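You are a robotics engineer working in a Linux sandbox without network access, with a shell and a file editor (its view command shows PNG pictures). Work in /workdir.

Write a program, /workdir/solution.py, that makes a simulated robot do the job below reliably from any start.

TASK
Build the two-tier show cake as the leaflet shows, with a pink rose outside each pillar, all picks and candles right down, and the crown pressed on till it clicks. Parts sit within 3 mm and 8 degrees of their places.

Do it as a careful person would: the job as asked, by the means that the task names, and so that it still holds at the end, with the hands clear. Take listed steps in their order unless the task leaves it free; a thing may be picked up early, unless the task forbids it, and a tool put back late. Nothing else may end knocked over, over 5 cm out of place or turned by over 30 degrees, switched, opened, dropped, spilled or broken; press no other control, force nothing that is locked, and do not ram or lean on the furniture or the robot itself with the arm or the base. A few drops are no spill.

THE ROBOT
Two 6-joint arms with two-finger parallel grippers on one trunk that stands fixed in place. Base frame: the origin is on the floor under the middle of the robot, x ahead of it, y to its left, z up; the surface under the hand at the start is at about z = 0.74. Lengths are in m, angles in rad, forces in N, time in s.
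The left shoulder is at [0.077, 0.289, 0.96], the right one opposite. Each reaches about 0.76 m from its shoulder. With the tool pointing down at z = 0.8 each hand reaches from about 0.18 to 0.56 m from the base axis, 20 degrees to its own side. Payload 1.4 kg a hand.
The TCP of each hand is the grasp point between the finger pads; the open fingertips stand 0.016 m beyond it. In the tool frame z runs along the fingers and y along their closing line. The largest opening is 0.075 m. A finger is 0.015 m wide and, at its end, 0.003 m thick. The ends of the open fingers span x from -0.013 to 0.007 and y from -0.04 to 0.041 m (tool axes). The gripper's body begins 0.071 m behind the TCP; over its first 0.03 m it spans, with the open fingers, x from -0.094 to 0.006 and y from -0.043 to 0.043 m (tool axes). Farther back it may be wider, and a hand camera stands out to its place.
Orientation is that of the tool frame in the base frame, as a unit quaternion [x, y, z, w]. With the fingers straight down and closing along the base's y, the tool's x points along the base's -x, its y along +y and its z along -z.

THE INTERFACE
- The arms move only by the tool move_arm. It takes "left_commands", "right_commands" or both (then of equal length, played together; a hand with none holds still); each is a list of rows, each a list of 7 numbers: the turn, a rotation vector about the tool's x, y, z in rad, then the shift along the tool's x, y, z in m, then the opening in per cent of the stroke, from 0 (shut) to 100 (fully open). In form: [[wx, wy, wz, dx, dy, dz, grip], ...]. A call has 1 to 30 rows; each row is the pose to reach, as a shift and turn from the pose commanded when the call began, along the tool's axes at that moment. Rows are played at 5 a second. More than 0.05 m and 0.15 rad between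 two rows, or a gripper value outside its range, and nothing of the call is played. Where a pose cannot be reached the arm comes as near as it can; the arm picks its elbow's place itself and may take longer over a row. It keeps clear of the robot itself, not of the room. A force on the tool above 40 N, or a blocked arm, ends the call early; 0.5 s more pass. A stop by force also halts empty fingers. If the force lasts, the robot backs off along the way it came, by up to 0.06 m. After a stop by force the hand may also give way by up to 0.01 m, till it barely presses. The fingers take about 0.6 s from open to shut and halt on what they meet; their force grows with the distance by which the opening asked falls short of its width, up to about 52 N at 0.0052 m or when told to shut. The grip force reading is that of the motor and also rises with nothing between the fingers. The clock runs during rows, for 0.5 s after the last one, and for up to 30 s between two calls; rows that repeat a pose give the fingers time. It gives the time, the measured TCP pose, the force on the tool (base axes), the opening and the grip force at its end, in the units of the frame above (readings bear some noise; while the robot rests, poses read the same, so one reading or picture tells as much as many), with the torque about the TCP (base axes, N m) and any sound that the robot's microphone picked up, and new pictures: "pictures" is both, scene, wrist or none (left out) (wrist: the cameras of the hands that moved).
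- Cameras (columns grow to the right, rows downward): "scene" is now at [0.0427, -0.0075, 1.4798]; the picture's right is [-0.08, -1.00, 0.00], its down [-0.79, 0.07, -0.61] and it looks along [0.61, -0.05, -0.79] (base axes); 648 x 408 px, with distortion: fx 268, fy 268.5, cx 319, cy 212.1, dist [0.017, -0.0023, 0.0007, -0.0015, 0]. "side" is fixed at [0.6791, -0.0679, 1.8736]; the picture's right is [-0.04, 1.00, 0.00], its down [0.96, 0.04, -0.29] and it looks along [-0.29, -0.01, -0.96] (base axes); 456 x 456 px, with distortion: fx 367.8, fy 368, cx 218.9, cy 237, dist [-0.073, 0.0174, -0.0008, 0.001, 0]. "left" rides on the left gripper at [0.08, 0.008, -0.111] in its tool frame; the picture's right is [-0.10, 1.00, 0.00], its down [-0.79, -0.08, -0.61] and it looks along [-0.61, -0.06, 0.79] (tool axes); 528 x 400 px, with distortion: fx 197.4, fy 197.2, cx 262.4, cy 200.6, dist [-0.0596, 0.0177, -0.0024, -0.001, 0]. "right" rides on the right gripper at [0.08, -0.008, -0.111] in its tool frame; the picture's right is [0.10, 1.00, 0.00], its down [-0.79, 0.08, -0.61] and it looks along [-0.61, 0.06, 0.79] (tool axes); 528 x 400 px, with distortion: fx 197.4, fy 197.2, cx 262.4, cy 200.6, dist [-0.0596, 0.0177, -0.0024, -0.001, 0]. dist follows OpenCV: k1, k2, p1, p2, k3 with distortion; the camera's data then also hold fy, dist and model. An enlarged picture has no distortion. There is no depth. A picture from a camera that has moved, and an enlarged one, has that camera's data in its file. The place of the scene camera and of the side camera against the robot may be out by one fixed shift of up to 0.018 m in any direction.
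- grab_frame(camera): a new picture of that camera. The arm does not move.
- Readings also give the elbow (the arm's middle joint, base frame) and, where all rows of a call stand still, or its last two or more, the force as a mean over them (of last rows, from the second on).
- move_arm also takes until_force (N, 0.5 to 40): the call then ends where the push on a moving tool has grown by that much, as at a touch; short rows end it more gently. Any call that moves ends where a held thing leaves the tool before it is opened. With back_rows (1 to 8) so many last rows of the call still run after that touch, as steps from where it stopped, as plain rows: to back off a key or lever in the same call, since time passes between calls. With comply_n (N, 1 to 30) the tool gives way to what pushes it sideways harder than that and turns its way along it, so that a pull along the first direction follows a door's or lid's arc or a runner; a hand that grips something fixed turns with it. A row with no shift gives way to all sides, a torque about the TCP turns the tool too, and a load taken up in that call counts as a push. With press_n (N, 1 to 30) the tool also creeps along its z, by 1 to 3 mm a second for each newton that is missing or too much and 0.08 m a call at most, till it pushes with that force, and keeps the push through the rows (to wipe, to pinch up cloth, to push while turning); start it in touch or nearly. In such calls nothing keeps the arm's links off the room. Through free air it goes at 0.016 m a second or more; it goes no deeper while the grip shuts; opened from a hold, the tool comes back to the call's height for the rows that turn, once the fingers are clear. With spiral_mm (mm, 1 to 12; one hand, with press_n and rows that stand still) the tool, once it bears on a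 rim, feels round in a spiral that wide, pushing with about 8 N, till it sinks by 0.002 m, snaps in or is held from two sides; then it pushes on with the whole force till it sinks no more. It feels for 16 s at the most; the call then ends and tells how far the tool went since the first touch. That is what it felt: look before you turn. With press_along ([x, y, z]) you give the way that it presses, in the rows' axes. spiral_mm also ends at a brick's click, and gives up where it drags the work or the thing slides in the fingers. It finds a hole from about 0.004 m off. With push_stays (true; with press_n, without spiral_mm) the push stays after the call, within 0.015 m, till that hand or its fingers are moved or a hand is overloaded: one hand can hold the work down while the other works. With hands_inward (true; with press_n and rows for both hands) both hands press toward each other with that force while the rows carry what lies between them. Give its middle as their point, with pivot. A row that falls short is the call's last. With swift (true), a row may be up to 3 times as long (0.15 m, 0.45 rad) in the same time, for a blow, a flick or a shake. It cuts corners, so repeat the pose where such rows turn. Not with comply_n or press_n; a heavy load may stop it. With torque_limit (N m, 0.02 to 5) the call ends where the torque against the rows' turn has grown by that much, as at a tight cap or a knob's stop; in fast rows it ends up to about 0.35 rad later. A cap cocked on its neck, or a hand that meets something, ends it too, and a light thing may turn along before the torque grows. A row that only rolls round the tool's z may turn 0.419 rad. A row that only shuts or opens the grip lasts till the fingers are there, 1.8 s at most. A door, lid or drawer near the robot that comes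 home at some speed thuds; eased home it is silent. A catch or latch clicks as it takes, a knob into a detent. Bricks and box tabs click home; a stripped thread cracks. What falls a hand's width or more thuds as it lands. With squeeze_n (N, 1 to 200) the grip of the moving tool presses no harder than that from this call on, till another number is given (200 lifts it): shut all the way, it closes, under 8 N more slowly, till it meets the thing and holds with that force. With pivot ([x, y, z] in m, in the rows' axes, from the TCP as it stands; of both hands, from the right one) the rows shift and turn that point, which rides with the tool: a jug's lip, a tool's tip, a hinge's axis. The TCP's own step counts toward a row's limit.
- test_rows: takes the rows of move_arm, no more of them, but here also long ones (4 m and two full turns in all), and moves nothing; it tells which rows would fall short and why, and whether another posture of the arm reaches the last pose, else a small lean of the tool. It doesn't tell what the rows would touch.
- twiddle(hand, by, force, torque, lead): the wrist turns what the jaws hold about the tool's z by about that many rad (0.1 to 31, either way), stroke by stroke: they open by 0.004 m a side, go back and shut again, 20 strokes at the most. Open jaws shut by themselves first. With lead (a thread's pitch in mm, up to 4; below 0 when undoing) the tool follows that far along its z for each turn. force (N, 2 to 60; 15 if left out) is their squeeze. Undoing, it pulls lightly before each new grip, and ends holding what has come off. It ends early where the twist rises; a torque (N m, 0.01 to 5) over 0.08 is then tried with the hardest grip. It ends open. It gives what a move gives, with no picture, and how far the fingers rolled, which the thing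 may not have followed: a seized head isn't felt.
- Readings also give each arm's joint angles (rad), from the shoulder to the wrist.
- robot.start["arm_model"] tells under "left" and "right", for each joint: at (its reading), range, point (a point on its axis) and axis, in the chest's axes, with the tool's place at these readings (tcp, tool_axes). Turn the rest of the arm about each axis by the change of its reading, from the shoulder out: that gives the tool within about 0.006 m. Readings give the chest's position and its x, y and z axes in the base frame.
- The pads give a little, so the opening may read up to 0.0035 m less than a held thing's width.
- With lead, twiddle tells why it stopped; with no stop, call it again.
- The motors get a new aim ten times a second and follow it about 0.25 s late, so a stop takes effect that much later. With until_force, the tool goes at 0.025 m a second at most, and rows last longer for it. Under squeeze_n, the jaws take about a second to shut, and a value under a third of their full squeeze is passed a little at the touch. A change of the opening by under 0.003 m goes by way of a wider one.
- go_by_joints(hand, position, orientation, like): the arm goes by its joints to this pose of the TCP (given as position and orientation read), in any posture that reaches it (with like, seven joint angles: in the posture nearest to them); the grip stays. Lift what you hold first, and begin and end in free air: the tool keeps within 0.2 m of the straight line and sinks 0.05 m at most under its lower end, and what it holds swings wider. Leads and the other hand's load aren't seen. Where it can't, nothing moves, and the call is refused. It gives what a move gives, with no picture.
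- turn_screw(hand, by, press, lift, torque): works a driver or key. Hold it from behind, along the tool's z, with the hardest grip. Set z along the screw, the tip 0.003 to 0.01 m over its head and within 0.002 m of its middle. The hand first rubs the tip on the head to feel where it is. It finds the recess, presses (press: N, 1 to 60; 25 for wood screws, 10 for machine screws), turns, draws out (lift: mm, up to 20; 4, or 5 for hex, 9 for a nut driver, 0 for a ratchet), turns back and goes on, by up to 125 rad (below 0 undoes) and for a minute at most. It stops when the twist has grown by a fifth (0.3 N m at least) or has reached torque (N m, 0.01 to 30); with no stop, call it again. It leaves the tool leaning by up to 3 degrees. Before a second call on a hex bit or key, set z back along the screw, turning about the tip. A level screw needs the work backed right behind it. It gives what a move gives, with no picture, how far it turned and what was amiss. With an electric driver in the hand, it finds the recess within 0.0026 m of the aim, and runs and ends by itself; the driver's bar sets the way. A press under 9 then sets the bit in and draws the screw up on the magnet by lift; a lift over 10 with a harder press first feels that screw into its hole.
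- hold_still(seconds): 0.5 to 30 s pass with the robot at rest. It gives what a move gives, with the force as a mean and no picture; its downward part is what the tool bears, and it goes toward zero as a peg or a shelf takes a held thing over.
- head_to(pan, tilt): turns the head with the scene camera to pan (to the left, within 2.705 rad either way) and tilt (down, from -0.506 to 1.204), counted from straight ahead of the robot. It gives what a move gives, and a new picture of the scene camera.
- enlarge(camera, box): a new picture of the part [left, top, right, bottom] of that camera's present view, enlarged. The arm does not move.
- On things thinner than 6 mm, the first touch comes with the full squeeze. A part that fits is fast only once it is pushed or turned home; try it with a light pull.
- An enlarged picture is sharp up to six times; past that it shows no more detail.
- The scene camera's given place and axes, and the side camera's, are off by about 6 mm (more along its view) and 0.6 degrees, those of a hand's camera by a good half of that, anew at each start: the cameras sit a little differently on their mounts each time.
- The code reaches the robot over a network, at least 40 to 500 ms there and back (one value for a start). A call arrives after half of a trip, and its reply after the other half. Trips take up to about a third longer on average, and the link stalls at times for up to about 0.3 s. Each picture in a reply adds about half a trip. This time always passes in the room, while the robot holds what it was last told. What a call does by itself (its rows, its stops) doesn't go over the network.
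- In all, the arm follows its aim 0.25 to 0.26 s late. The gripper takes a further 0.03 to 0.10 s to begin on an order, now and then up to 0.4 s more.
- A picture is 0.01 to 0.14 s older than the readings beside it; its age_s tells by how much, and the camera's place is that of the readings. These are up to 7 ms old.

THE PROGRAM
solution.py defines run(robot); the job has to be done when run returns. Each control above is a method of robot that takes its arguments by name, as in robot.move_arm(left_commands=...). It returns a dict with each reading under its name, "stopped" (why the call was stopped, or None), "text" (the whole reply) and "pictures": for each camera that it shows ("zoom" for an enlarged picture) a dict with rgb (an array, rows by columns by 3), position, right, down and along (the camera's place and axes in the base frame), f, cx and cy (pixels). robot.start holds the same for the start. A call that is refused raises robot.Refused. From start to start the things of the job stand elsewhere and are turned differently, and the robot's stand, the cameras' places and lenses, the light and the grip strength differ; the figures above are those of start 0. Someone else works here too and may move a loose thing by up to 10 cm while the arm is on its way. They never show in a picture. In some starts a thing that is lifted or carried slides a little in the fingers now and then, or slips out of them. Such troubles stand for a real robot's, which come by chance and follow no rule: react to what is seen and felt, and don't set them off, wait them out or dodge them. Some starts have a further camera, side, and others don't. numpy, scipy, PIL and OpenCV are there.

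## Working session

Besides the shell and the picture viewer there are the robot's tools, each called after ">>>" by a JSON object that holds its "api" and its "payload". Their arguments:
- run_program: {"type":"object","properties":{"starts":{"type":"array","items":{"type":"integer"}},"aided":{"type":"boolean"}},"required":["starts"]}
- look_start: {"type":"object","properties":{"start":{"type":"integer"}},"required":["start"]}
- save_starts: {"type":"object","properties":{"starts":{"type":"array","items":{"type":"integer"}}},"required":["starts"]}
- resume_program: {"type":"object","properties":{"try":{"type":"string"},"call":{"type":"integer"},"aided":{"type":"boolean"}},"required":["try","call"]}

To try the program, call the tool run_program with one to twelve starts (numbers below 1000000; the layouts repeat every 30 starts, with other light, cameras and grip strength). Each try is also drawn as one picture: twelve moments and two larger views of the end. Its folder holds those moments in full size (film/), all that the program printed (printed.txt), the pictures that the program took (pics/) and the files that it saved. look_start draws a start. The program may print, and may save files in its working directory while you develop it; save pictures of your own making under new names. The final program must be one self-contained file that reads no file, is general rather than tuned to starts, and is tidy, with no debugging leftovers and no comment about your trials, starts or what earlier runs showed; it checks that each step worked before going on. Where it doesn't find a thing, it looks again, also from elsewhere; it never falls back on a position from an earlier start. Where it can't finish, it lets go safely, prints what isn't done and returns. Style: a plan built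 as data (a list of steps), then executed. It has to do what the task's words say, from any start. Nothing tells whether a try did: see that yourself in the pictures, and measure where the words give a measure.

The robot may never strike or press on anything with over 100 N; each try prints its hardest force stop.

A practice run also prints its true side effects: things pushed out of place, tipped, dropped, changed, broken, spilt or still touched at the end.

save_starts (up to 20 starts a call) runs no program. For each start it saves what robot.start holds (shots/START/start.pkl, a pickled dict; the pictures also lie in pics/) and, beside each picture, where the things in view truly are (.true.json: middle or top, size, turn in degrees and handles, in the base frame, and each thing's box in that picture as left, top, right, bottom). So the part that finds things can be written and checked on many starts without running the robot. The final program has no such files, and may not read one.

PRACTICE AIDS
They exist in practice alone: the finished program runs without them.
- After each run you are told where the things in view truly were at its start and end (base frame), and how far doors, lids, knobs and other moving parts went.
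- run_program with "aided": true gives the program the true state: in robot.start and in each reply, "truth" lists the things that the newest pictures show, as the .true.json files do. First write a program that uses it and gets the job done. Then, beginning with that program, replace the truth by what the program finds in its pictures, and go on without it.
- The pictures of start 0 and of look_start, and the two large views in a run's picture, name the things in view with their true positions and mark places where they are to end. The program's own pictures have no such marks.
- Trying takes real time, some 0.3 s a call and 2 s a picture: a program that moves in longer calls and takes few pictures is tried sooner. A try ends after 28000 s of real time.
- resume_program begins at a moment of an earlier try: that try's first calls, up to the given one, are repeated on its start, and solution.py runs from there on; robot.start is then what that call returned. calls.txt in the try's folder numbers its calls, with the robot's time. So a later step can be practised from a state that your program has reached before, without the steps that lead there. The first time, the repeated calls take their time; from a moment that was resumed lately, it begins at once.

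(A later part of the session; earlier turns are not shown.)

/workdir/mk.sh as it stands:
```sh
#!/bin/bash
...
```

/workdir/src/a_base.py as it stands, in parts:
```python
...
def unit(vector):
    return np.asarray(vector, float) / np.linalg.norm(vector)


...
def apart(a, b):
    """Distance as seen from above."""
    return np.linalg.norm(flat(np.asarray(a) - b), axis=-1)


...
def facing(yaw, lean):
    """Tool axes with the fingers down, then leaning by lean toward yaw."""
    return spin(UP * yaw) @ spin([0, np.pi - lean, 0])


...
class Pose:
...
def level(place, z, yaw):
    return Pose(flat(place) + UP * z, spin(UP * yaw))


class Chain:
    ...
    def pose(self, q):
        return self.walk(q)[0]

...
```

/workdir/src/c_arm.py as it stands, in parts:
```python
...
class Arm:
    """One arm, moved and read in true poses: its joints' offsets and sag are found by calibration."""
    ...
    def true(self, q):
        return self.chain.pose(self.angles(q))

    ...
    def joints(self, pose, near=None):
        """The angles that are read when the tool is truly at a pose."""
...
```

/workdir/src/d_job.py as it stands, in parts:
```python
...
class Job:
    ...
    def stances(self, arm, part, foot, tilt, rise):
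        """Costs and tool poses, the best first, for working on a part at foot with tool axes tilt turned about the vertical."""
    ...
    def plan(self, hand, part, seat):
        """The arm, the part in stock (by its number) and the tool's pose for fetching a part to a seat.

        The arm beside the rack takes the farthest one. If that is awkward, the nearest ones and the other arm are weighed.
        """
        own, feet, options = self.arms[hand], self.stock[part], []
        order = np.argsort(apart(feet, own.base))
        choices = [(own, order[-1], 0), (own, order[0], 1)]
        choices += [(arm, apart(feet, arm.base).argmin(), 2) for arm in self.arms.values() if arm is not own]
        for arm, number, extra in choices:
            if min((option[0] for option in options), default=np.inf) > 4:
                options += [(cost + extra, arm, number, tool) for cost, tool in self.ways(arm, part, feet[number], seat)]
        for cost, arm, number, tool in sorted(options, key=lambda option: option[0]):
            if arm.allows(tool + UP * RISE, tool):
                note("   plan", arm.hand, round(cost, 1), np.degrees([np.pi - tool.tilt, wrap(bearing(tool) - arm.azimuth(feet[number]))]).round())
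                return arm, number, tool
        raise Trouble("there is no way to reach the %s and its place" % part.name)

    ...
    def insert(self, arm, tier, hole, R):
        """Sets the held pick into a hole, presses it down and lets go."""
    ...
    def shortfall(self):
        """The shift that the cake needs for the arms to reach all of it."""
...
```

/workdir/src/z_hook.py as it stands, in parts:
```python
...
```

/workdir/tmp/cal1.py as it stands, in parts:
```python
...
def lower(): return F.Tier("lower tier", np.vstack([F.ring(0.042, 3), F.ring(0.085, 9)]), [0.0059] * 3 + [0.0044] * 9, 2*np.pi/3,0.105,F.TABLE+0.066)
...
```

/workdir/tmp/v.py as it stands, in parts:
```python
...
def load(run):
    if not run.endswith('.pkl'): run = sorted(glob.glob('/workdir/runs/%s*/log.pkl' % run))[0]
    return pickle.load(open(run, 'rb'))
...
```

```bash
        arm.go(arm.above(pose @ arm.held.inverse(), tool.p[2] + 0.055), step=0.012)
        if not self.lower_tier(arm, pose):
            raise Trouble("the upper tier does not go down on the pillars")
        arm.set_fingers(POST.width + PLAY)
        arm.held = arm.tool.inverse() @ pose
        rests = self.tier_in_hand(arm)
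        note("   rests", (rests.p - pose.p) * 1e3)
        if rests.p[2] - pose.p[2] > 0.005 or rests.tilt > 0.05:
            arm.set_fingers(0)
            raise Trouble("the upper tier does not sit on the pillars")
        upper.level, arm.part, self.stacked = lower.level + STACK, None, True
        upper.pose = level(rests.p, upper.level, rests.yaw)
        self.withdraw(arm, 0.06)

    # ---- the crown

    def set_crown(self):
        """Presses the crown onto the post until it clicks."""
        def find_mouth(view):
            nonlocal post
            if view:
                fit = Fit(view, POST, upright(post, arm.tool), [0.001, 0.002, 0.0005, 0.005, 0.005], 0.0)
                note("post", round(fit.share, 2), ((fit.pose.p - post) @ fit.pose.R * 1e3).round(1), end=" ")
                return fit.pose @ (UP * POST.length) if fit.share > 0.4 else post + UP * POST.length
            return post + UP * POST.length

        if self.crowned:
            return
        note("crown", "t", self.robot.now, self.robot.n)
        tier = self.upper
        arm, R = self.fetch("right", CROWN, tier.pose.p + UP * POST.length)
        self.bring(arm, tier, tier.pose.p + UP * POST.length, R)
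        view = arm.look(tier.pose.p + POST.hull(), pad=25)
        fit = Fit(view, POST, upright(tier.pose.p, arm.tool), [0.004, 0.004, 0.001, 0.005, 0.005], 0.0)
        note("   post", round(fit.share, 2), ((fit.pose.p - tier.pose.p) @ fit.pose.R * 1e3).round(1))
        post, arm.clicked = fit.pose.p, False
        if fit.share < 0.3:
            raise Trouble("the post is not where it was")
        try:
            foot, _ = self.enter(arm, R, find_mouth, POST.hull() - UP * POST.length, STUD - 0.001)
            for force in (3, 5, 8, 12, 18):
                if not arm.clicked:
                    self.push_home(arm, foot, force)
        finally:
            if arm.clicked:
                self.crowned = True
                self.let_go(arm)
        if not self.crowned:
            raise Trouble("the crown does not click")
        self.withdraw(arm, 0.05)

    # ---- after a failure

    def clear(self):
        """Takes both hands out of the way."""
        for arm in sorted(self.arms.values(), key=lambda arm: bool(arm.part)):
            if arm.part and arm.width < 0.25 * arm.part.width:
                self.upper.pose = arm.source if arm.part is POST else self.upper.pose
                arm.part = None
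            if not arm.part and arm.opening == 0:
                arm.set_fingers(arm.width + PLAY)
            if arm.goal.p[2] < self.ceiling(arm):
                self.withdraw(arm)
            self.park(arm)
            arm.reset()

    def recover(self):
        """Clears the view and looks for the tiers afresh. A part that has failed twice is put back, to be taken anew."""
        self.clear()
        for arm in self.arms.values():
            if arm.part and self.failures % 2 == 0:
                self.put_back(arm)
                self.park(arm)
        self.stock = {part: [] for part in self.stock}
        for tier in [self.upper] if self.stacked else [self.lower, self.upper]:
            if tier.pose:
                self.find_tier(tier)

    def carry_out(self, action, arguments):
        """Does a step, and tries again from wherever it failed. Returns whether it is done."""
        for _ in range(100):
            try:
                if self.failures:
                    self.recover()
                action(self, *arguments)
                self.failures = 0
                return True
            except Exception as trouble:
                print("Trouble:", trouble)
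                trace(self)
                self.failures += 1
                if self.failures == TRIES:
                    break
        return False

    def give_up(self):
        """Puts back what the hands hold and takes them away."""
        for arm in self.arms.values():
            for action in [self.withdraw, self.put_back, self.park] if arm.part else [self.park]:
                try:
                    action(arm)
                except Exception as trouble:
                    print("Trouble:", trouble)


PLAN = [
    ("look over the table", Job.survey, ()),
    ("calibrate the arms", Job.calibrate, ()),
    ("set the pillars", Job.set_picks, ("left", PILLAR, "lower", (0, 1, 2))),
    ("set the pink roses", Job.set_picks, ("left", PINK, "lower", (3, 6, 9))),
    ("set the yellow roses", Job.set_picks, ("left", YELLOW, "lower", (4, 5, 7, 8, 10, 11))),
    ("set the upper tier on the pillars", Job.set_tier, ()),
    ("set the candles", Job.set_picks, ("right", CANDLE, "upper", range(6))),
    ("press the crown on", Job.set_crown, ()),
    ("take the hands away", Job.clear, ()),
]


def run(robot):
    job = Job(robot)
    for done, (_, action, arguments) in enumerate(PLAN):
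        if not job.carry_out(action, arguments):
            job.give_up()
            print("Not done:", "; ".join(name for name, _, _ in PLAN[done:]))
            return
    print("The cake is built.")
EOF
python3 - <<'EOF'
s=open('/workdir/src/d_job.py').read()
s=s.replace('''    def take(self, arm, part, foot, R):
        arm.source = self.grasp(arm, part, foot, R)
        held = arm.tool.inverse() @ arm.source
        arm.part, arm.held = part, Pose(held.p * [1, 0, 1], held.R)
        arm.go(arm.above(arm.goal, arm.goal.p[2] + max(part.pick, PEG) + 0.02), step=0.008)
        self.check_grip(arm)
''','''    def grip(self, arm, part, pose):
        """Notes that the fingers have closed on a part at a pose, and lifts it."""
        held = arm.tool.inverse() @ pose
        arm.part, arm.source, arm.held = part, pose, Pose(held.p * [1, 0, 1], held.R)
        arm.go(arm.above(arm.goal, arm.goal.p[2] + max(part.pick + 0.02, 0.04)), step=0.008)
        self.check_grip(arm)
'''.replace('def grip(','def lift('))
s=s.replace('''            self.take(arm, part, self.stock[part][number], tool.R)
            self.stock[part].pop(number)
''','''            self.lift(arm, part, self.grasp(arm, part, self.stock[part][number], tool.R))
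            self.stock[part].pop(number)
''')
s=s.replace('''        standing, upper.pose = upper.pose, None
        try:
            self.take(arm, POST, standing.p, facing(yaw, lean), standing.yaw)
        finally:
            upper.pose = None if arm.part else standing
''','''        self.lift(arm, POST, Pose(self.grasp(arm, POST, upper.pose.p, facing(yaw, lean)).p, upper.pose.R))
''')
s=s.replace('''        tiers = [tier for tier in (self.lower, self.upper) if tier.pose]
''','''        tiers = self.standing()
''').replace("[(self.upper.pose.p, POST)] if self.upper.pose else []","[(self.upper.pose.p, POST)] if self.upper in tiers else []")
s=s.replace('''    def columns(self, beside=None):''','''    def standing(self):
        """The tiers that have been found and are not in a hand."""
        carried = self.arms["right"].part is POST
        return [tier for tier in ([self.lower] if carried else [self.lower, self.upper]) if tier.pose]

    def columns(self, beside=None):''')
s=s.replace('''        if part is POST:
            self.upper.pose = arm.source
''','').replace('''                self.upper.pose = arm.source if arm.part is POST else self.upper.pose
''','')
s=s.replace('''        for tier in [self.upper] if self.stacked else [self.lower, self.upper]:
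            if tier.pose:
                self.find_tier(tier)
''','''        for tier in [self.upper] if self.stacked else self.standing():
            self.find_tier(tier)
''').replace("self.calibrated = self.stacked","self.stacked").replace("self.head_shift, self.calibrated = self.head_shift + shift, True","self.head_shift = self.head_shift + shift").replace("            nonlocal post\n","")
open('/workdir/src/d_job.py','w').write(s)

s=open('/workdir/src/b_parts.py').read()
s=s.replace("    stored: float = RACK_FLOOR\n","    floors: tuple = (RACK_FLOOR,)       # heights at which its foot may be found\n")
s=s.replace("stored=RACK_FLOOR + 0.018,","floors=FLOORS,").replace("stored=RACK_FLOOR + 0.054)","floors=tuple(floor + 0.054 for floor in FLOORS))")
open('/workdir/src/b_parts.py','w').write(s)
s=open('/workdir/src/a_base.py').read()
s=s.replace("RACK_FLOOR = TABLE + 0.008\n","RACK_FLOOR = TABLE + 0.008\nFLOORS = (TABLE, RACK_FLOOR, RACK_FLOOR + 0.018)    # the table, a rack's board and the block on it\n").replace("from itertools import islice\n","")
open('/workdir/src/a_base.py','w').write(s)

s=open('/workdir/src/c_arm.py').read()
s=s.replace('''        self.heard = ""
''','''        self.part = self.held = self.source = None      # what it holds, its pose in the tool's frame, and where it stood
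        self.clicked = self.astray = False
''')
s=s.replace('''            self.aim, self.heard = part[-1], self.heard + reply["text"]
            if reply["stopped"] or "out of reach" in reply["text"]:
                self.aim = self.q
''','''            self.aim, self.clicked = part[-1], self.clicked or any(sound in reply["text"] for sound in ("snap", "click"))
            if reply["stopped"] or "out of reach" in reply["text"]:
                self.aim, self.astray = self.q, True
''')
s=s.replace('''    def line(self, start, pose, step):''','''    def reset(self):
        """After a move that fell short, gives the arm its aim anew, as rows only tell it changes."""
        if self.astray or np.linalg.norm(self.tool.p - self.goal.p) > 0.02:
            pose = self.chain.pose(self.aim)
            note("RESET before", ((self.chain.pose(self.q).p - pose.p) * 1e3).round(1), np.degrees(self.q - self.aim).round(1))
            self.read(self.robot.go_by_joints(hand=self.hand, position=pose.p.tolist(), like=np.insert(self.aim, 2, 0).tolist(),
                                              orientation=Rotation.from_matrix(pose.R).as_quat().tolist()))
            note("RESET after", ((self.chain.pose(self.q).p - pose.p) * 1e3).round(1), np.degrees(self.q - self.aim).round(1))
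            self.astray = False

    def line(self, start, pose, step):''')
s=s.replace("        path += self.line(path[-1], pose, 0.012)\n","        path += self.line(path[-1], pose, 0.012)\n")
open('/workdir/src/c_arm.py','w').write(s)

s=open('/workdir/src/z_hook.py').read()
s=s.replace("_LOG = [];","""_DBG = open('dbg.txt', 'w', buffering=1); _print = print
def note(*a, **k): _print(*a, file=_DBG, **k)
def print(*a, **k): note(*a, **k); _print(*a, **k)
def trace(job):
    e = _sys.exc_info()[1]; print('   @', job.robot.n, type(e).__name__, [(f.name, f.lineno) for f in _tb.extract_tb(e.__traceback__)[2:]][-3:])
    job.robot.enlarge(camera='scene', box=[100, 40, 548, 368])
    for a in job.arms.values(): a.look(box=[0, 0, 528, 400])
_LOG = [];""")
s=s.replace("if extra or r['stopped']: print(","if extra or r['stopped']: note(").replace("print('   test'","note('   test'").replace("print('==', PLAN0","note('==', PLAN0")
s=s.replace("    if o[1] == 'Arm': x.heard = ''\n","").replace("print('cpu', round(_time.process_time() - t0))","print('cpu', round(_time.process_time() - t0), 'calls', r.n, 't', r.now)")
s=s.replace("while f.f_code.co_name in ('measure', 'in_hand')","while f.f_code.co_name in ('measure',)")
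s=s.replace("pose=(s.full.p, s.full.R)","pose=(s.pose.p, s.pose.R)")
open('/workdir/src/z_hook.py','w').write(s)
s=open('/workdir/src/b_parts.py').read()
s=s.replace("; self.full = self.placed(x)","")
open('/workdir/src/b_parts.py','w').write(s)
EOF
cat > mk.sh <<'EOF'
#!/bin/bash
# dev build -> solution.py ; clean build -> final.py
cd /workdir; cat src/a_base.py src/b_parts.py src/c_arm.py src/d_job.py > tmp/dev.py; cat tmp/dev.py src/z_hook.py $1 > solution.py
grep -vE '^ +(note|log|checkpoint|trace)\(' tmp/dev.py > final.py
python3 -c "import ast;ast.parse(open('solution.py').read());ast.parse(open('final.py').read())"
EOF
cat > tmp/g.sh <<'EOF'
#!/bin/bash
for d in /workdir/runs/$1*; do echo "## $(basename $d)"; grep -E "$2" $d/dbg.txt | cut -c1-${3:-150}; done
EOF
sed -i "s/('find the roses\|yellow roses\|pink roses/set the &/g" tmp/skip.py; cat tmp/skip.py; ./mk.sh; python3 -m pyflakes final.py 2>/dev/null; python3 -c "import final"
```

```text
_SKIP=("set the pink roses","set the yellow roses")
```

```bash
cd /workdir; cat > tmp/plan2.py <<'EOF'
import sys,time,json; sys.path.insert(0,'tmp')
from v import *
UP=F.UP
FL={(s,h):(f,t) for s,h,f,t in pickle.load(open('tmp/flaws.pkl','rb'))}
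class R: pass
F.Arm.allows=lambda s,*p:True
def test(s,cal,shift=(0,0)):
    th={}
    for f in glob.glob('/workdir/shots/%d/pics/*.true.json'%s):
        for t in json.load(open(f))['things']: th[(t['name'],tuple(np.round(t['centre'],3)))]=t
    g=lambda n:[np.array([*k[1][:2],0.748]) for k in th if n in k[0]]
    lo=[t for k,t in th.items() if 'lower' in k[0]][0]
    r=R(); r.start=pickle.load(open('shots/%d/start.pkl'%s,'rb')); j=F.Job(r)
    for h,a in j.arms.items(): a.flaws=FL[cal,h][0]; a.aim=a.joints(F.Pose(np.array([0.2,0.43*a.side,1.0]),F.facing(0,0)))
    j.lower.pose=F.level(g('lower')[0]+[*shift,0],0.806,np.radians(lo['yaw']+90)); j.upper.pose=F.level(g('upper')[0],0.802,0)
    j.stock[F.PILLAR]=g('pillar'); j.stock[F.PINK]=g('pink'); j.stock[F.YELLOW]=g('yellow')
    u=j.upper.pose.p
    j.stock[F.CANDLE]=[np.array([u[0]-0.125-0.045*i,u[1]+0.02+0.045*k,0.748]) for i in (0,1) for k in (-1,0,1)]
    sf=j.shortfall(); out='%2d (%.3f,%.3f) short %2.0f |'%(s,*j.lower.pose.p[:2],np.linalg.norm(sf)*1e3)
    if sf.any(): j.lower.pose+=sf+0.015*F.unit(sf)
    for hand,part,tier,holes in [p[2] for p in F.PLAN if p[1] is F.Job.set_picks]:
        t=getattr(j,tier)
        if tier=='upper': t.pose=F.level(j.lower.pose.p,0.898,j.lower.pose.yaw+np.pi/6)
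        for k,hole in enumerate(sorted(holes,key=lambda h:-F.apart(t.seat(h,part),j.arms[hand].base))):
            seat=t.seat(hole,part)
            try:
                if k>2: raise StopIteration
                a,n,tool=j.plan(hand,part,seat); lean=np.pi-tool.tilt
                c=j.stances(a,part,seat,F.facing(0,lean),part.pick+0.022)[0][0]
                out+=' %s%2.0f/%.0f'%('R' if a.hand!=hand else '',np.degrees(lean),c)
            except F.Trouble: out+=' XXX'; n=0
            except StopIteration: n=0
            j.stock[part].pop(n); t.parts[hole]=part
        out+=' |'
    print(out,flush=True)
if __name__=='__main__':
    for cal in map(int,sys.argv[1].split(',')):
        print('arms of',cal)
        for s in map(int,sys.argv[2].split(',')): t=time.time(); test(s,cal,eval(sys.argv[3]) if len(sys.argv)>3 else (0,0))
    print(time.time()-t)
EOF
(python3 tmp/plan2.py 15,16 7,6,5,17,28,15,12,8,0,26 > tmp/o1.txt &) ; python3 tmp/plan2.py 12,5 7,6,5,17,28,15,12,8,0,26; sleep 5; cat tmp/o1.txt
```

```text
arms of 12
 7 (0.542,0.012) short  0 | 36/1 32/0 28/0 | 48/7 40/3 28/2 | R40/2 R40/2 36/2 | R52/0 48/1 48/0 |
 6 (0.533,0.005) short  0 | 36/0 32/0 28/0 | 44/9 36/4 28/2 | R40/2 R40/2 32/3 | R40/1 44/1 44/1 |
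 5 (0.528,-0.015) short  0 | 36/1 32/0 24/0 | 44/9 40/4 28/2 | R40/2 44/4 36/2 | R48/0 44/1 44/0 |
17 (0.524,-0.028) short  0 | 40/0 32/0 28/0 | 44/10 44/3 28/2 | R36/2 R40/2 36/2 | R44/0 40/1 40/1 |
28 (0.525,0.000) short  0 | 36/0 28/0 28/0 | 44/8 32/3 28/2 | R36/2 R40/2 36/2 | R44/1 R36/0 40/1 |
15 (0.507,-0.031) short  0 | 36/0 32/0 28/0 | 44/8 36/4 28/2 | R36/2 R44/2 32/3 | R40/1 40/1 36/1 |
12 (0.513,-0.002) short  0 | 32/0 32/0 28/0 | 40/7 44/3 28/2 | R36/2 R40/2 28/2 | R36/0 44/1 40/0 |
 8 (0.502,-0.019) short  0 | 36/0 28/0 24/0 | 40/8 32/4 28/2 | R36/2 R44/2 32/2 | R44/0 40/1 36/0 |
 0 (0.486,-0.009) short  0 | 32/0 28/0 28/0 | 36/5 32/4 28/2 | 40/2 R36/2 28/2 | R48/0 40/1 36/0 |
26 (0.461,-0.008) short  0 | 28/0 28/0 28/0 | 32/3 28/4 28/2 | 36/2 R32/2 28/2 | 32/3 36/1 32/0 |
arms of 5
 7 (0.542,0.012) short  0 | 40/0 32/0 28/0 | 48/8 40/3 28/2 | R40/2 R40/2 36/3 | R52/0 48/1 48/0 |
 6 (0.533,0.005) short  0 | 40/0 32/0 28/0 | 44/9 44/3 28/2 | R40/2 R40/2 36/2 | R44/0 44/1 44/0 |
 5 (0.528,-0.015) short  0 | 40/0 36/0 24/0 | 44/11 40/4 28/2 | R40/2 R44/2 36/2 | R48/0 44/1 40/1 |
17 (0.524,-0.028) short  0 | 40/0 36/0 28/0 | 48/10 44/3 28/2 | R32/2 R40/2 36/3 | R44/1 40/1 40/1 |
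28 (0.525,0.000) short  0 | 36/1 32/0 28/0 | 44/9 32/4 28/2 | R36/2 R40/2 36/3 | R44/1 R36/0 40/1 |
15 (0.507,-0.031) short  0 | 36/1 32/0 28/0 | 44/9 44/3 28/2 | R32/2 R44/2 36/2 | R44/0 40/1 36/1 |
12 (0.513,-0.002) short  0 | 36/0 32/0 28/0 | 40/8 44/3 28/2 | R36/2 R40/2 32/2 | R40/0 44/1 40/0 |
 8 (0.502,-0.019) short  0 | 36/0 28/0 24/0 | 44/8 32/4 28/2 | R36/2 R40/2 36/2 | R44/0 40/1 36/0 |
 0 (0.486,-0.009) short  0 | 32/0 28/0 28/0 | 36/7 32/4 28/2 | R36/2 36/4 28/2 | 36/4 36/1 36/0 |
26 (0.461,-0.008) short  0 | 28/0 28/0 28/0 | 32/4 28/4 28/2 | 36/2 R32/2 28/2 | 32/2 36/1 32/0 |
29.209235429763794
arms of 15
 7 (0.542,0.012) short  0 | 40/0 32/0 28/0 | 48/7 40/3 28/2 | R44/2 R44/2 36/2 | R52/0 52/0 48/1 |
 6 (0.533,0.005) short  0 | 36/1 32/0 28/0 | 44/9 44/3 28/2 | R40/3 R44/2 36/2 | R44/0 48/0 R44/0 |
 5 (0.528,-0.015) short  0 | 40/0 32/0 24/0 | 44/10 40/4 28/2 | R44/2 44/4 36/2 | R52/0 44/1 44/0 |
17 (0.524,-0.028) short  0 | 40/0 36/0 28/0 | 48/10 44/3 28/2 | R36/2 R44/2 36/2 | R44/0 44/1 44/0 |
28 (0.525,0.000) short  0 | 36/0 32/0 28/0 | 44/9 32/4 28/2 | R36/2 R44/2 36/2 | R44/1 R36/0 44/0 |
15 (0.507,-0.031) short  0 | 36/0 32/0 28/0 | 44/9 44/3 28/2 | R36/2 44/4 36/2 | R40/1 40/1 40/1 |
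12 (0.513,-0.002) short  0 | 36/0 32/0 28/0 | 40/7 44/3 28/2 | R40/2 R44/2 28/2 | R40/0 48/1 40/1 |
 8 (0.502,-0.019) short  0 | 36/0 28/0 24/0 | 44/8 32/4 28/2 | R40/2 R44/2 32/3 | R44/0 44/1 40/0 |
 0 (0.486,-0.009) short  0 | 32/0 28/0 28/0 | 36/6 32/4 28/2 | 40/3 R40/2 28/2 | R48/0 40/1 36/1 |
26 (0.461,-0.008) short  0 | 28/0 28/0 28/0 | 32/4 28/4 28/2 | 36/2 R36/2 28/2 | 36/4 40/1 32/0 |
arms of 16
 7 (0.542,0.012) short  0 | 36/0 32/0 28/0 | 44/9 40/3 28/2 | R36/3 R40/2 36/2 | R48/0 44/1 44/0 |
 6 (0.533,0.005) short  0 | 36/0 32/0 28/0 | 40/9 36/4 28/2 | R36/2 R40/2 32/2 | R40/0 44/1 44/0 |
 5 (0.528,-0.015) short  0 | 36/0 32/0 24/0 | 44/9 32/5 28/2 | R36/2 R44/2 36/2 | R48/0 40/1 40/1 |
17 (0.524,-0.028) short  0 | 36/1 32/0 28/0 | 44/9 32/5 28/2 | R32/2 R40/2 36/2 | R44/0 40/1 40/1 |
28 (0.525,0.000) short  0 | 36/0 28/0 28/0 | 40/9 32/3 28/2 | R32/2 R40/2 36/2 | R44/1 44/1 40/0 |
15 (0.507,-0.031) short  0 | 36/0 32/0 28/0 | 40/8 36/4 28/2 | R32/2 R40/2 32/2 | R40/0 36/1 36/1 |
12 (0.513,-0.002) short  0 | 32/0 28/0 28/0 | 40/7 44/3 28/2 | R32/3 R36/2 28/2 | R36/0 40/1 36/0 |
 8 (0.502,-0.019) short  0 | 36/0 28/0 24/0 | 40/8 32/4 28/2 | R32/2 R40/2 32/2 | R40/1 40/1 36/0 |
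 0 (0.486,-0.009) short  0 | 32/0 28/0 28/0 | 36/5 32/4 28/2 | 40/2 R32/2 28/2 | 36/4 36/1 36/0 |
26 (0.461,-0.008) short  0 | 28/0 28/0 28/0 | 32/3 28/4 28/2 | 36/2 32/4 28/2 | 32/2 36/1 32/0 |
15.447009801864624
```

```bash
cd /workdir; sed -i 's/apart(feet, arm.base).argmin(), 2) for arm/apart(feet, arm.base).argmin(), 4) for arm/; s/default=np.inf) > 4:/default=np.inf) > 5:/' src/d_job.py; ./mk.sh
```

```text
(no output)
```

>>> {"api": "run_program", "payload": {"starts": [2,5,7,10,16,17], "aided": true}}

```text
start 2: the program ran to its end; ended at 1256 s after 698 calls; force stops 0; side effects: none; picture: runs/024_start2/film.png
truly, at the start (base frame, m): lower cake tier middle [0.497, 0.01, 0.773], turned -96.0 degrees; pink sugar rose middle [0.368, 0.333, 0.774], turned -96.0 degrees; yellow sugar rose middle [0.362, 0.276, 0.774], turned -96.0 degrees; yellow sugar rose middle [0.357, 0.218, 0.774], turned -96.0 degrees; pink sugar rose middle [0.426, 0.328, 0.774], turned -96.0 degrees; yellow sugar rose middle [0.42, 0.27, 0.774], turned -96.0 degrees; yellow sugar rose middle [0.414, 0.212, 0.774], turned -96.0 degrees; pink sugar rose middle [0.483, 0.322, 0.774], turned -96.0 degrees; yellow sugar rose middle [0.478, 0.265, 0.774], turned -96.0 degrees; yellow sugar rose middle [0.472, 0.207, 0.774], turned -96.0 degrees; cake pillar middle [0.541, 0.317, 0.785], turned -96.0 degrees; cake pillar middle [0.535, 0.259, 0.785], turned -96.0 degrees; cake pillar middle [0.53, 0.201, 0.785], turned -96.0 degrees; upper cake tier middle [0.481, -0.342, 0.804], turned -112.0 degrees; blue cake candle middle [0.357, -0.222, 0.778], turned -112.0 degrees; blue cake candle middle [0.341, -0.263, 0.778], turned -112.0 degrees
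truly, at the end (base frame, m): lower cake tier middle [0.497, 0.01, 0.773], turned -96.0 degrees; pink sugar rose middle [0.463, 0.088, 0.804], turned -130.0 degrees; yellow sugar rose middle [0.421, 0.047, 0.804], turned -126.0 degrees; yellow sugar rose middle [0.415, -0.011, 0.804], turned -120.0 degrees; pink sugar rose middle [0.447, -0.059, 0.804], turned -124.0 degrees; yellow sugar rose middle [0.521, 0.091, 0.804], turned -85.0 degrees; yellow sugar rose middle [0.568, 0.057, 0.804], turned -87.0 degrees; pink sugar rose middle [0.582, 0.0, 0.804], turned -88.0 degrees; yellow sugar rose middle [0.503, -0.075, 0.804], turned -101.0 degrees; yellow sugar rose middle [0.556, -0.051, 0.804], turned -160.0 degrees; cake pillar middle [0.539, 0.006, 0.815], turned -158.0 degrees; cake pillar middle [0.481, 0.049, 0.815], turned -102.0 degrees; cake pillar middle [0.473, -0.023, 0.815], turned -105.0 degrees; upper cake tier middle [0.498, 0.011, 0.9], turned -96.0 degrees; blue cake candle middle [0.535, 0.027, 0.91], turned -102.0 degrees; blue cake candle middle [0.494, -0.028, 0.91], turned -85.0 degrees
Trouble: the crown is not where it was
   @ 638 Trouble [('set_crown', 1514), ('fetch', 1160), ('grasp', 1123)]
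Trouble: the crown is not where it was
   @ 652 Trouble [('set_crown', 1514), ('fetch', 1160), ('grasp', 1123)]
Trouble: the crown is not where it was
   @ 666 Trouble [('set_crown', 1514), ('fetch', 1160), ('grasp', 1123)]
Trouble: the crown is not where it was
   @ 680 Trouble [('set_crown', 1514), ('fetch', 1160), ('grasp', 1123)]
Trouble: the crown is not where it was
   @ 694 Trouble [('set_crown', 1514), ('fetch', 1160), ('grasp', 1123)]
Not done: press the crown on; take the hands away
cpu 175 calls 698 t 1256.1

start 5: the program ran to its end; ended at 479 s after 263 calls; force stops 0; side effects: none; picture: runs/024_start5/film.png
truly, at the start (base frame, m): lower cake tier middle [0.528, -0.015, 0.773], turned -87.0 degrees; pink sugar rose middle [0.37, 0.346, 0.774], turned -93.0 degrees; yellow sugar rose middle [0.368, 0.288, 0.774], turned -93.0 degrees; yellow sugar rose middle [0.365, 0.23, 0.774], turned -93.0 degrees; pink sugar rose middle [0.428, 0.344, 0.774], turned -93.0 degrees; yellow sugar rose middle [0.426, 0.286, 0.774], turned -93.0 degrees; yellow sugar rose middle [0.423, 0.228, 0.774], turned -93.0 degrees; pink sugar rose middle [0.486, 0.341, 0.774], turned -93.0 degrees; yellow sugar rose middle [0.484, 0.283, 0.774], turned -93.0 degrees; yellow sugar rose middle [0.481, 0.225, 0.774], turned -93.0 degrees; cake pillar middle [0.544, 0.339, 0.785], turned -93.0 degrees; cake pillar middle [0.542, 0.281, 0.785], turned -93.0 degrees; cake pillar middle [0.539, 0.223, 0.785], turned -93.0 degrees; upper cake tier middle [0.518, -0.358, 0.804], turned -123.0 degrees; blue cake candle middle [0.421, -0.215, 0.778], turned -123.0 degrees; blue cake candle middle [0.397, -0.252, 0.778], turned -123.0 degrees
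truly, at the end (base frame, m): lower cake tier middle [0.528, -0.015, 0.773], turned -87.0 degrees; pink sugar rose middle [0.371, 0.347, 0.774], turned -92.0 degrees; yellow sugar rose middle [0.368, 0.288, 0.774], turned -93.0 degrees; yellow sugar rose middle [0.365, 0.23, 0.774], turned -93.0 degrees; pink sugar rose middle [0.428, 0.344, 0.774], turned -93.0 degrees; yellow sugar rose middle [0.426, 0.286, 0.774], turned -93.0 degrees; yellow sugar rose middle [0.423, 0.228, 0.774], turned -93.0 degrees; pink sugar rose middle [0.487, 0.341, 0.774], turned -92.0 degrees; yellow sugar rose middle [0.484, 0.283, 0.774], turned -93.0 degrees; yellow sugar rose middle [0.481, 0.225, 0.774], turned -93.0 degrees; cake pillar middle [0.571, -0.013, 0.815], turned -88.0 degrees; cake pillar middle [0.506, 0.02, 0.815], turned -91.0 degrees; cake pillar middle [0.51, -0.052, 0.815], turned -89.0 degrees; upper cake tier middle [0.518, -0.358, 0.804], turned -123.0 degrees; blue cake candle middle [0.421, -0.215, 0.778], turned -123.0 degrees; blue cake candle middle [0.397, -0.252, 0.778], turned -123.0 degrees
Trouble: the lower tier is not where it was
   @ 162 Trouble [('insert', 1301), ('bring', 1238), ('check_tier', 1060)]
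Trouble: the lower tier is not where it was
   @ 173 Trouble [('insert', 1301), ('bring', 1238), ('check_tier', 1060)]
Trouble: the lower tier is not where it was
   @ 208 Trouble [('insert', 1301), ('bring', 1238), ('check_tier', 1060)]
Trouble: the lower tier is not where it was
   @ 219 Trouble [('insert', 1301), ('bring', 1238), ('check_tier', 1060)]
Trouble: the lower tier is not where it was
   @ 252 Trouble [('insert', 1301), ('bring', 1238), ('check_tier', 1060)]
Not done: set the pink roses; set the yellow roses; set the upper tier on the pillars; set the candles; press the crown on; take the hands away
cpu 89 calls 263 t 479.3

start 7: the program ran to its end; ended at 450 s after 255 calls; force stops 0; side effects: none; picture: runs/024_start7/film.png
truly, at the start (base frame, m): lower cake tier middle [0.542, 0.012, 0.773], turned -90.0 degrees; pink sugar rose middle [0.355, 0.318, 0.774], turned -88.0 degrees; yellow sugar rose middle [0.357, 0.26, 0.774], turned -88.0 degrees; yellow sugar rose middle [0.359, 0.202, 0.774], turned -88.0 degrees; pink sugar rose middle [0.413, 0.32, 0.774], turned -88.0 degrees; yellow sugar rose middle [0.415, 0.262, 0.774], turned -88.0 degrees; yellow sugar rose middle [0.417, 0.204, 0.774], turned -88.0 degrees; pink sugar rose middle [0.471, 0.322, 0.774], turned -88.0 degrees; yellow sugar rose middle [0.473, 0.264, 0.774], turned -88.0 degrees; yellow sugar rose middle [0.475, 0.206, 0.774], turned -88.0 degrees; cake pillar middle [0.529, 0.324, 0.785], turned -88.0 degrees; cake pillar middle [0.531, 0.266, 0.785], turned -88.0 degrees; cake pillar middle [0.533, 0.208, 0.785], turned -88.0 degrees; upper cake tier middle [0.547, -0.35, 0.804], turned -108.0 degrees; blue cake candle middle [0.416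, -0.238, 0.778], turned -108.0 degrees; blue cake candle middle [0.403, -0.28, 0.778], turned -108.0 degrees
truly, at the end (base frame, m): lower cake tier middle [0.542, 0.012, 0.773], turned -90.0 degrees; pink sugar rose middle [0.356, 0.319, 0.774], turned -89.0 degrees; yellow sugar rose middle [0.357, 0.26, 0.774], turned -88.0 degrees; yellow sugar rose middle [0.359, 0.202, 0.774], turned -88.0 degrees; pink sugar rose middle [0.413, 0.32, 0.774], turned -88.0 degrees; yellow sugar rose middle [0.415, 0.262, 0.774], turned -88.0 degrees; yellow sugar rose middle [0.417, 0.204, 0.774], turned -88.0 degrees; pink sugar rose middle [0.472, 0.322, 0.774], turned -94.0 degrees; yellow sugar rose middle [0.473, 0.264, 0.774], turned -88.0 degrees; yellow sugar rose middle [0.475, 0.206, 0.774], turned -88.0 degrees; cake pillar middle [0.521, 0.048, 0.815], turned -100.0 degrees; cake pillar middle [0.521, -0.025, 0.815], turned -99.0 degrees; cake pillar middle [0.585, 0.011, 0.815], turned -88.0 degrees; upper cake tier middle [0.547, -0.35, 0.804], turned -108.0 degrees; blue cake candle middle [0.416, -0.238, 0.778], turned -108.0 degrees; blue cake candle middle [0.403, -0.28, 0.778], turned -108.0 degrees
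Trouble: the lower tier is not where it was
   @ 160 Trouble [('insert', 1301), ('bring', 1238), ('check_tier', 1060)]
Trouble: the lower tier is not where it was
   @ 171 Trouble [('insert', 1301), ('bring', 1238), ('check_tier', 1060)]
Trouble: the lower tier is not where it was
   @ 202 Trouble [('insert', 1301), ('bring', 1238), ('check_tier', 1060)]
Trouble: the lower tier is not where it was
   @ 213 Trouble [('insert', 1301), ('bring', 1238), ('check_tier', 1060)]
Trouble: the lower tier is not where it was
   @ 244 Trouble [('insert', 1301), ('bring', 1238), ('check_tier', 1060)]
Not done: set the pink roses; set the yellow roses; set the upper tier on the pillars; set the candles; press the crown on; take the hands away
cpu 84 calls 255 t 450.2

start 10: the program ran to its end; ended at 1305 s after 732 calls; force stops 0; side effects: none; picture: runs/024_start10/film.png
truly, at the start (base frame, m): lower cake tier middle [0.492, -0.006, 0.773], turned -83.0 degrees; pink sugar rose middle [0.36, 0.324, 0.774], turned -84.0 degrees; yellow sugar rose middle [0.366, 0.266, 0.774], turned -84.0 degrees; yellow sugar rose middle [0.372, 0.208, 0.774], turned -84.0 degrees; pink sugar rose middle [0.418, 0.329, 0.774], turned -84.0 degrees; yellow sugar rose middle [0.424, 0.272, 0.774], turned -84.0 degrees; yellow sugar rose middle [0.429, 0.214, 0.774], turned -84.0 degrees; pink sugar rose middle [0.475, 0.335, 0.774], turned -84.0 degrees; yellow sugar rose middle [0.481, 0.278, 0.774], turned -84.0 degrees; yellow sugar rose middle [0.487, 0.22, 0.774], turned -84.0 degrees; cake pillar middle [0.533, 0.341, 0.785], turned -84.0 degrees; cake pillar middle [0.539, 0.284, 0.785], turned -84.0 degrees; cake pillar middle [0.545, 0.226, 0.785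], turned -84.0 degrees; upper cake tier middle [0.505, -0.333, 0.804], turned -85.0 degrees; blue cake candle middle [0.34, -0.282, 0.778], turned -85.0 degrees; blue cake candle middle [0.344, -0.326, 0.778], turned -85.0 degrees
truly, at the end (base frame, m): lower cake tier middle [0.401, 0.032, 0.773], turned -82.0 degrees; pink sugar rose middle [0.348, 0.098, 0.804], turned -124.0 degrees; yellow sugar rose middle [0.317, 0.049, 0.804], turned -121.0 degrees; yellow sugar rose middle [0.404, 0.116, 0.804], turned -97.0 degrees; pink sugar rose middle [0.369, -0.048, 0.804], turned -136.0 degrees; yellow sugar rose middle [0.326, -0.009, 0.804], turned -108.0 degrees; yellow sugar rose middle [0.458, 0.095, 0.804], turned -89.0 degrees; pink sugar rose middle [0.485, 0.044, 0.804], turned -80.0 degrees; yellow sugar rose middle [0.427, -0.05, 0.804], turned -134.0 degrees; yellow sugar rose middle [0.473, -0.014, 0.804], turned -80.0 degrees; cake pillar middle [0.375, 0.065, 0.815], turned -106.0 degrees; cake pillar middle [0.385, -0.007, 0.815], turned -106.0 degrees; cake pillar middle [0.443, 0.038, 0.815], turned -99.0 degrees; upper cake tier middle [0.402, 0.032, 0.9], turned -82.0 degrees; blue cake candle middle [0.371, 0.008, 0.91], turned -43.0 degrees; blue cake candle middle [0.408, -0.007, 0.91], turned -39.0 degrees
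Trouble: the crown is not where it was
   @ 672 Trouble [('set_crown', 1514), ('fetch', 1160), ('grasp', 1123)]
Trouble: the crown is not where it was
   @ 686 Trouble [('set_crown', 1514), ('fetch', 1160), ('grasp', 1123)]
Trouble: the crown is not where it was
   @ 700 Trouble [('set_crown', 1514), ('fetch', 1160), ('grasp', 1123)]
Trouble: the crown is not where it was
   @ 714 Trouble [('set_crown', 1514), ('fetch', 1160), ('grasp', 1123)]
Trouble: the crown is not where it was
   @ 728 Trouble [('set_crown', 1514), ('fetch', 1160), ('grasp', 1123)]
Not done: press the crown on; take the hands away
cpu 164 calls 732 t 1304.9

start 16: the program ran to its end; ended at 1075 s after 724 calls; force stops 0; side effects: none; picture: runs/024_start16/film.png
truly, at the start (base frame, m): lower cake tier middle [0.487, -0.007, 0.773], turned -97.0 degrees; pink sugar rose middle [0.352, 0.316, 0.774], turned -88.0 degrees; yellow sugar rose middle [0.354, 0.258, 0.774], turned -88.0 degrees; yellow sugar rose middle [0.356, 0.2, 0.774], turned -88.0 degrees; pink sugar rose middle [0.41, 0.318, 0.774], turned -88.0 degrees; yellow sugar rose middle [0.412, 0.26, 0.774], turned -88.0 degrees; yellow sugar rose middle [0.414, 0.202, 0.774], turned -88.0 degrees; pink sugar rose middle [0.468, 0.32, 0.774], turned -88.0 degrees; yellow sugar rose middle [0.47, 0.262, 0.774], turned -88.0 degrees; yellow sugar rose middle [0.472, 0.204, 0.774], turned -88.0 degrees; cake pillar middle [0.526, 0.322, 0.785], turned -88.0 degrees; cake pillar middle [0.528, 0.264, 0.785], turned -88.0 degrees; cake pillar middle [0.53, 0.206, 0.785], turned -88.0 degrees; upper cake tier middle [0.514, -0.331, 0.804], turned -100.0 degrees; blue cake candle middle [0.369, -0.238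, 0.778], turned -100.0 degrees; blue cake candle middle [0.361, -0.281, 0.778], turned -100.0 degrees
truly, at the end (base frame, m): lower cake tier middle [0.487, -0.007, 0.773], turned -97.0 degrees; pink sugar rose middle [0.453, 0.071, 0.804], turned -122.0 degrees; yellow sugar rose middle [0.545, -0.069, 0.804], turned -117.0 degrees; yellow sugar rose middle [0.411, 0.031, 0.804], turned -108.0 degrees; pink sugar rose middle [0.436, -0.075, 0.804], turned -67.0 degrees; yellow sugar rose middle [0.404, -0.027, 0.804], turned -125.0 degrees; yellow sugar rose middle [0.512, 0.074, 0.804], turned -90.0 degrees; pink sugar rose middle [0.572, -0.017, 0.804], turned -92.0 degrees; yellow sugar rose middle [0.558, 0.04, 0.804], turned -90.0 degrees; yellow sugar rose middle [0.492, -0.092, 0.804], turned -98.0 degrees; cake pillar middle [0.47, 0.032, 0.815], turned -105.0 degrees; cake pillar middle [0.462, -0.04, 0.815], turned -105.0 degrees; cake pillar middle [0.529, -0.011, 0.815], turned -94.0 degrees; upper cake tier middle [0.488, -0.006, 0.9], turned -97.0 degrees; blue cake candle middle [0.456, 0.018, 0.91], turned -72.0 degrees; blue cake candle middle [0.483, -0.045, 0.91], turned -72.0 degrees
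Trouble: the crown is not where it was
   @ 633 Trouble [('set_crown', 1514), ('fetch', 1160), ('grasp', 1123)]
Trouble: the crown is not where it was
   @ 647 Trouble [('set_crown', 1514), ('fetch', 1160), ('grasp', 1123)]
Trouble: the crown is not where it was
   @ 661 Trouble [('set_crown', 1514), ('fetch', 1160), ('grasp', 1123)]
Trouble: the crown is not where it was
   @ 675 Trouble [('set_crown', 1514), ('fetch', 1160), ('grasp', 1123)]
Trouble: a place is out of reach
   @ 708 Trouble [('clear', 1545), ('withdraw', 1179), ('above', 681)]
Trouble: a place is out of reach
   @ 711 Trouble [('clear', 1545), ('withdraw', 1179), ('above', 681)]
Trouble: a place is out of reach
   @ 714 Trouble [('clear', 1545), ('withdraw', 1179), ('above', 681)]
Trouble: a place is out of reach
   @ 717 Trouble [('clear', 1545), ('withdraw', 1179), ('above', 681)]
Trouble: a place is out of reach
   @ 720 Trouble [('clear', 1545), ('withdraw', 1179), ('above', 681)]
Not done: take the hands away
cpu 202 calls 724 t 1075.3

start 17: the program ran to its end; ended at 517 s after 260 calls; force stops 0; side effects: none; picture: runs/024_start17/film.png
truly, at the start (base frame, m): lower cake tier middle [0.524, -0.028, 0.773], turned -89.0 degrees; pink sugar rose middle [0.365, 0.322, 0.774], turned -93.0 degrees; yellow sugar rose middle [0.362, 0.264, 0.774], turned -93.0 degrees; yellow sugar rose middle [0.359, 0.206, 0.774], turned -93.0 degrees; pink sugar rose middle [0.423, 0.319, 0.774], turned -93.0 degrees; yellow sugar rose middle [0.42, 0.261, 0.774], turned -93.0 degrees; yellow sugar rose middle [0.417, 0.203, 0.774], turned -93.0 degrees; pink sugar rose middle [0.481, 0.316, 0.774], turned -93.0 degrees; yellow sugar rose middle [0.478, 0.258, 0.774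], turned -93.0 degrees; yellow sugar rose middle [0.475, 0.2, 0.774], turned -93.0 degrees; cake pillar middle [0.539, 0.313, 0.785], turned -93.0 degrees; cake pillar middle [0.536, 0.255, 0.785], turned -93.0 degrees; cake pillar middle [0.533, 0.197, 0.785], turned -93.0 degrees; upper cake tier middle [0.512, -0.294, 0.804], turned -69.0 degrees; blue cake candle middle [0.34, -0.288, 0.778], turned -69.0 degrees; blue cake candle middle [0.355, -0.33, 0.778], turned -69.0 degrees
truly, at the end (base frame, m): lower cake tier middle [0.524, -0.028, 0.773], turned -89.0 degrees; pink sugar rose middle [0.366, 0.322, 0.774], turned -93.0 degrees; yellow sugar rose middle [0.362, 0.264, 0.774], turned -93.0 degrees; yellow sugar rose middle [0.359, 0.206, 0.774], turned -93.0 degrees; pink sugar rose middle [0.423, 0.319, 0.774], turned -93.0 degrees; yellow sugar rose middle [0.42, 0.261, 0.774], turned -93.0 degrees; yellow sugar rose middle [0.417, 0.203, 0.774], turned -93.0 degrees; pink sugar rose middle [0.48, 0.315, 0.774], turned -92.0 degrees; yellow sugar rose middle [0.478, 0.258, 0.774], turned -93.0 degrees; yellow sugar rose middle [0.475, 0.2, 0.774], turned -93.0 degrees; cake pillar middle [0.504, -0.066, 0.815], turned -104.0 degrees; cake pillar middle [0.503, 0.008, 0.815], turned -102.0 degrees; cake pillar middle [0.566, -0.028, 0.815], turned -94.0 degrees; upper cake tier middle [0.512, -0.294, 0.804], turned -69.0 degrees; blue cake candle middle [0.34, -0.288, 0.778], turned -69.0 degrees; blue cake candle middle [0.355, -0.33, 0.778], turned -69.0 degrees
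Trouble: the lower tier is not where it was
   @ 165 Trouble [('insert', 1301), ('bring', 1238), ('check_tier', 1060)]
Trouble: the lower tier is not where it was
   @ 176 Trouble [('insert', 1301), ('bring', 1238), ('check_tier', 1060)]
Trouble: the lower tier is not where it was
   @ 209 Trouble [('insert', 1301), ('bring', 1238), ('check_tier', 1060)]
Trouble: the lower tier is not where it was
   @ 219 Trouble [('insert', 1301), ('bring', 1238), ('check_tier', 1060)]
Trouble: the lower tier is not where it was
   @ 249 Trouble [('insert', 1301), ('bring', 1238), ('check_tier', 1060)]
Not done: set the pink roses; set the yellow roses; set the upper tier on the pillars; set the candles; press the crown on; take the hands away
cpu 82 calls 260 t 517.4
```

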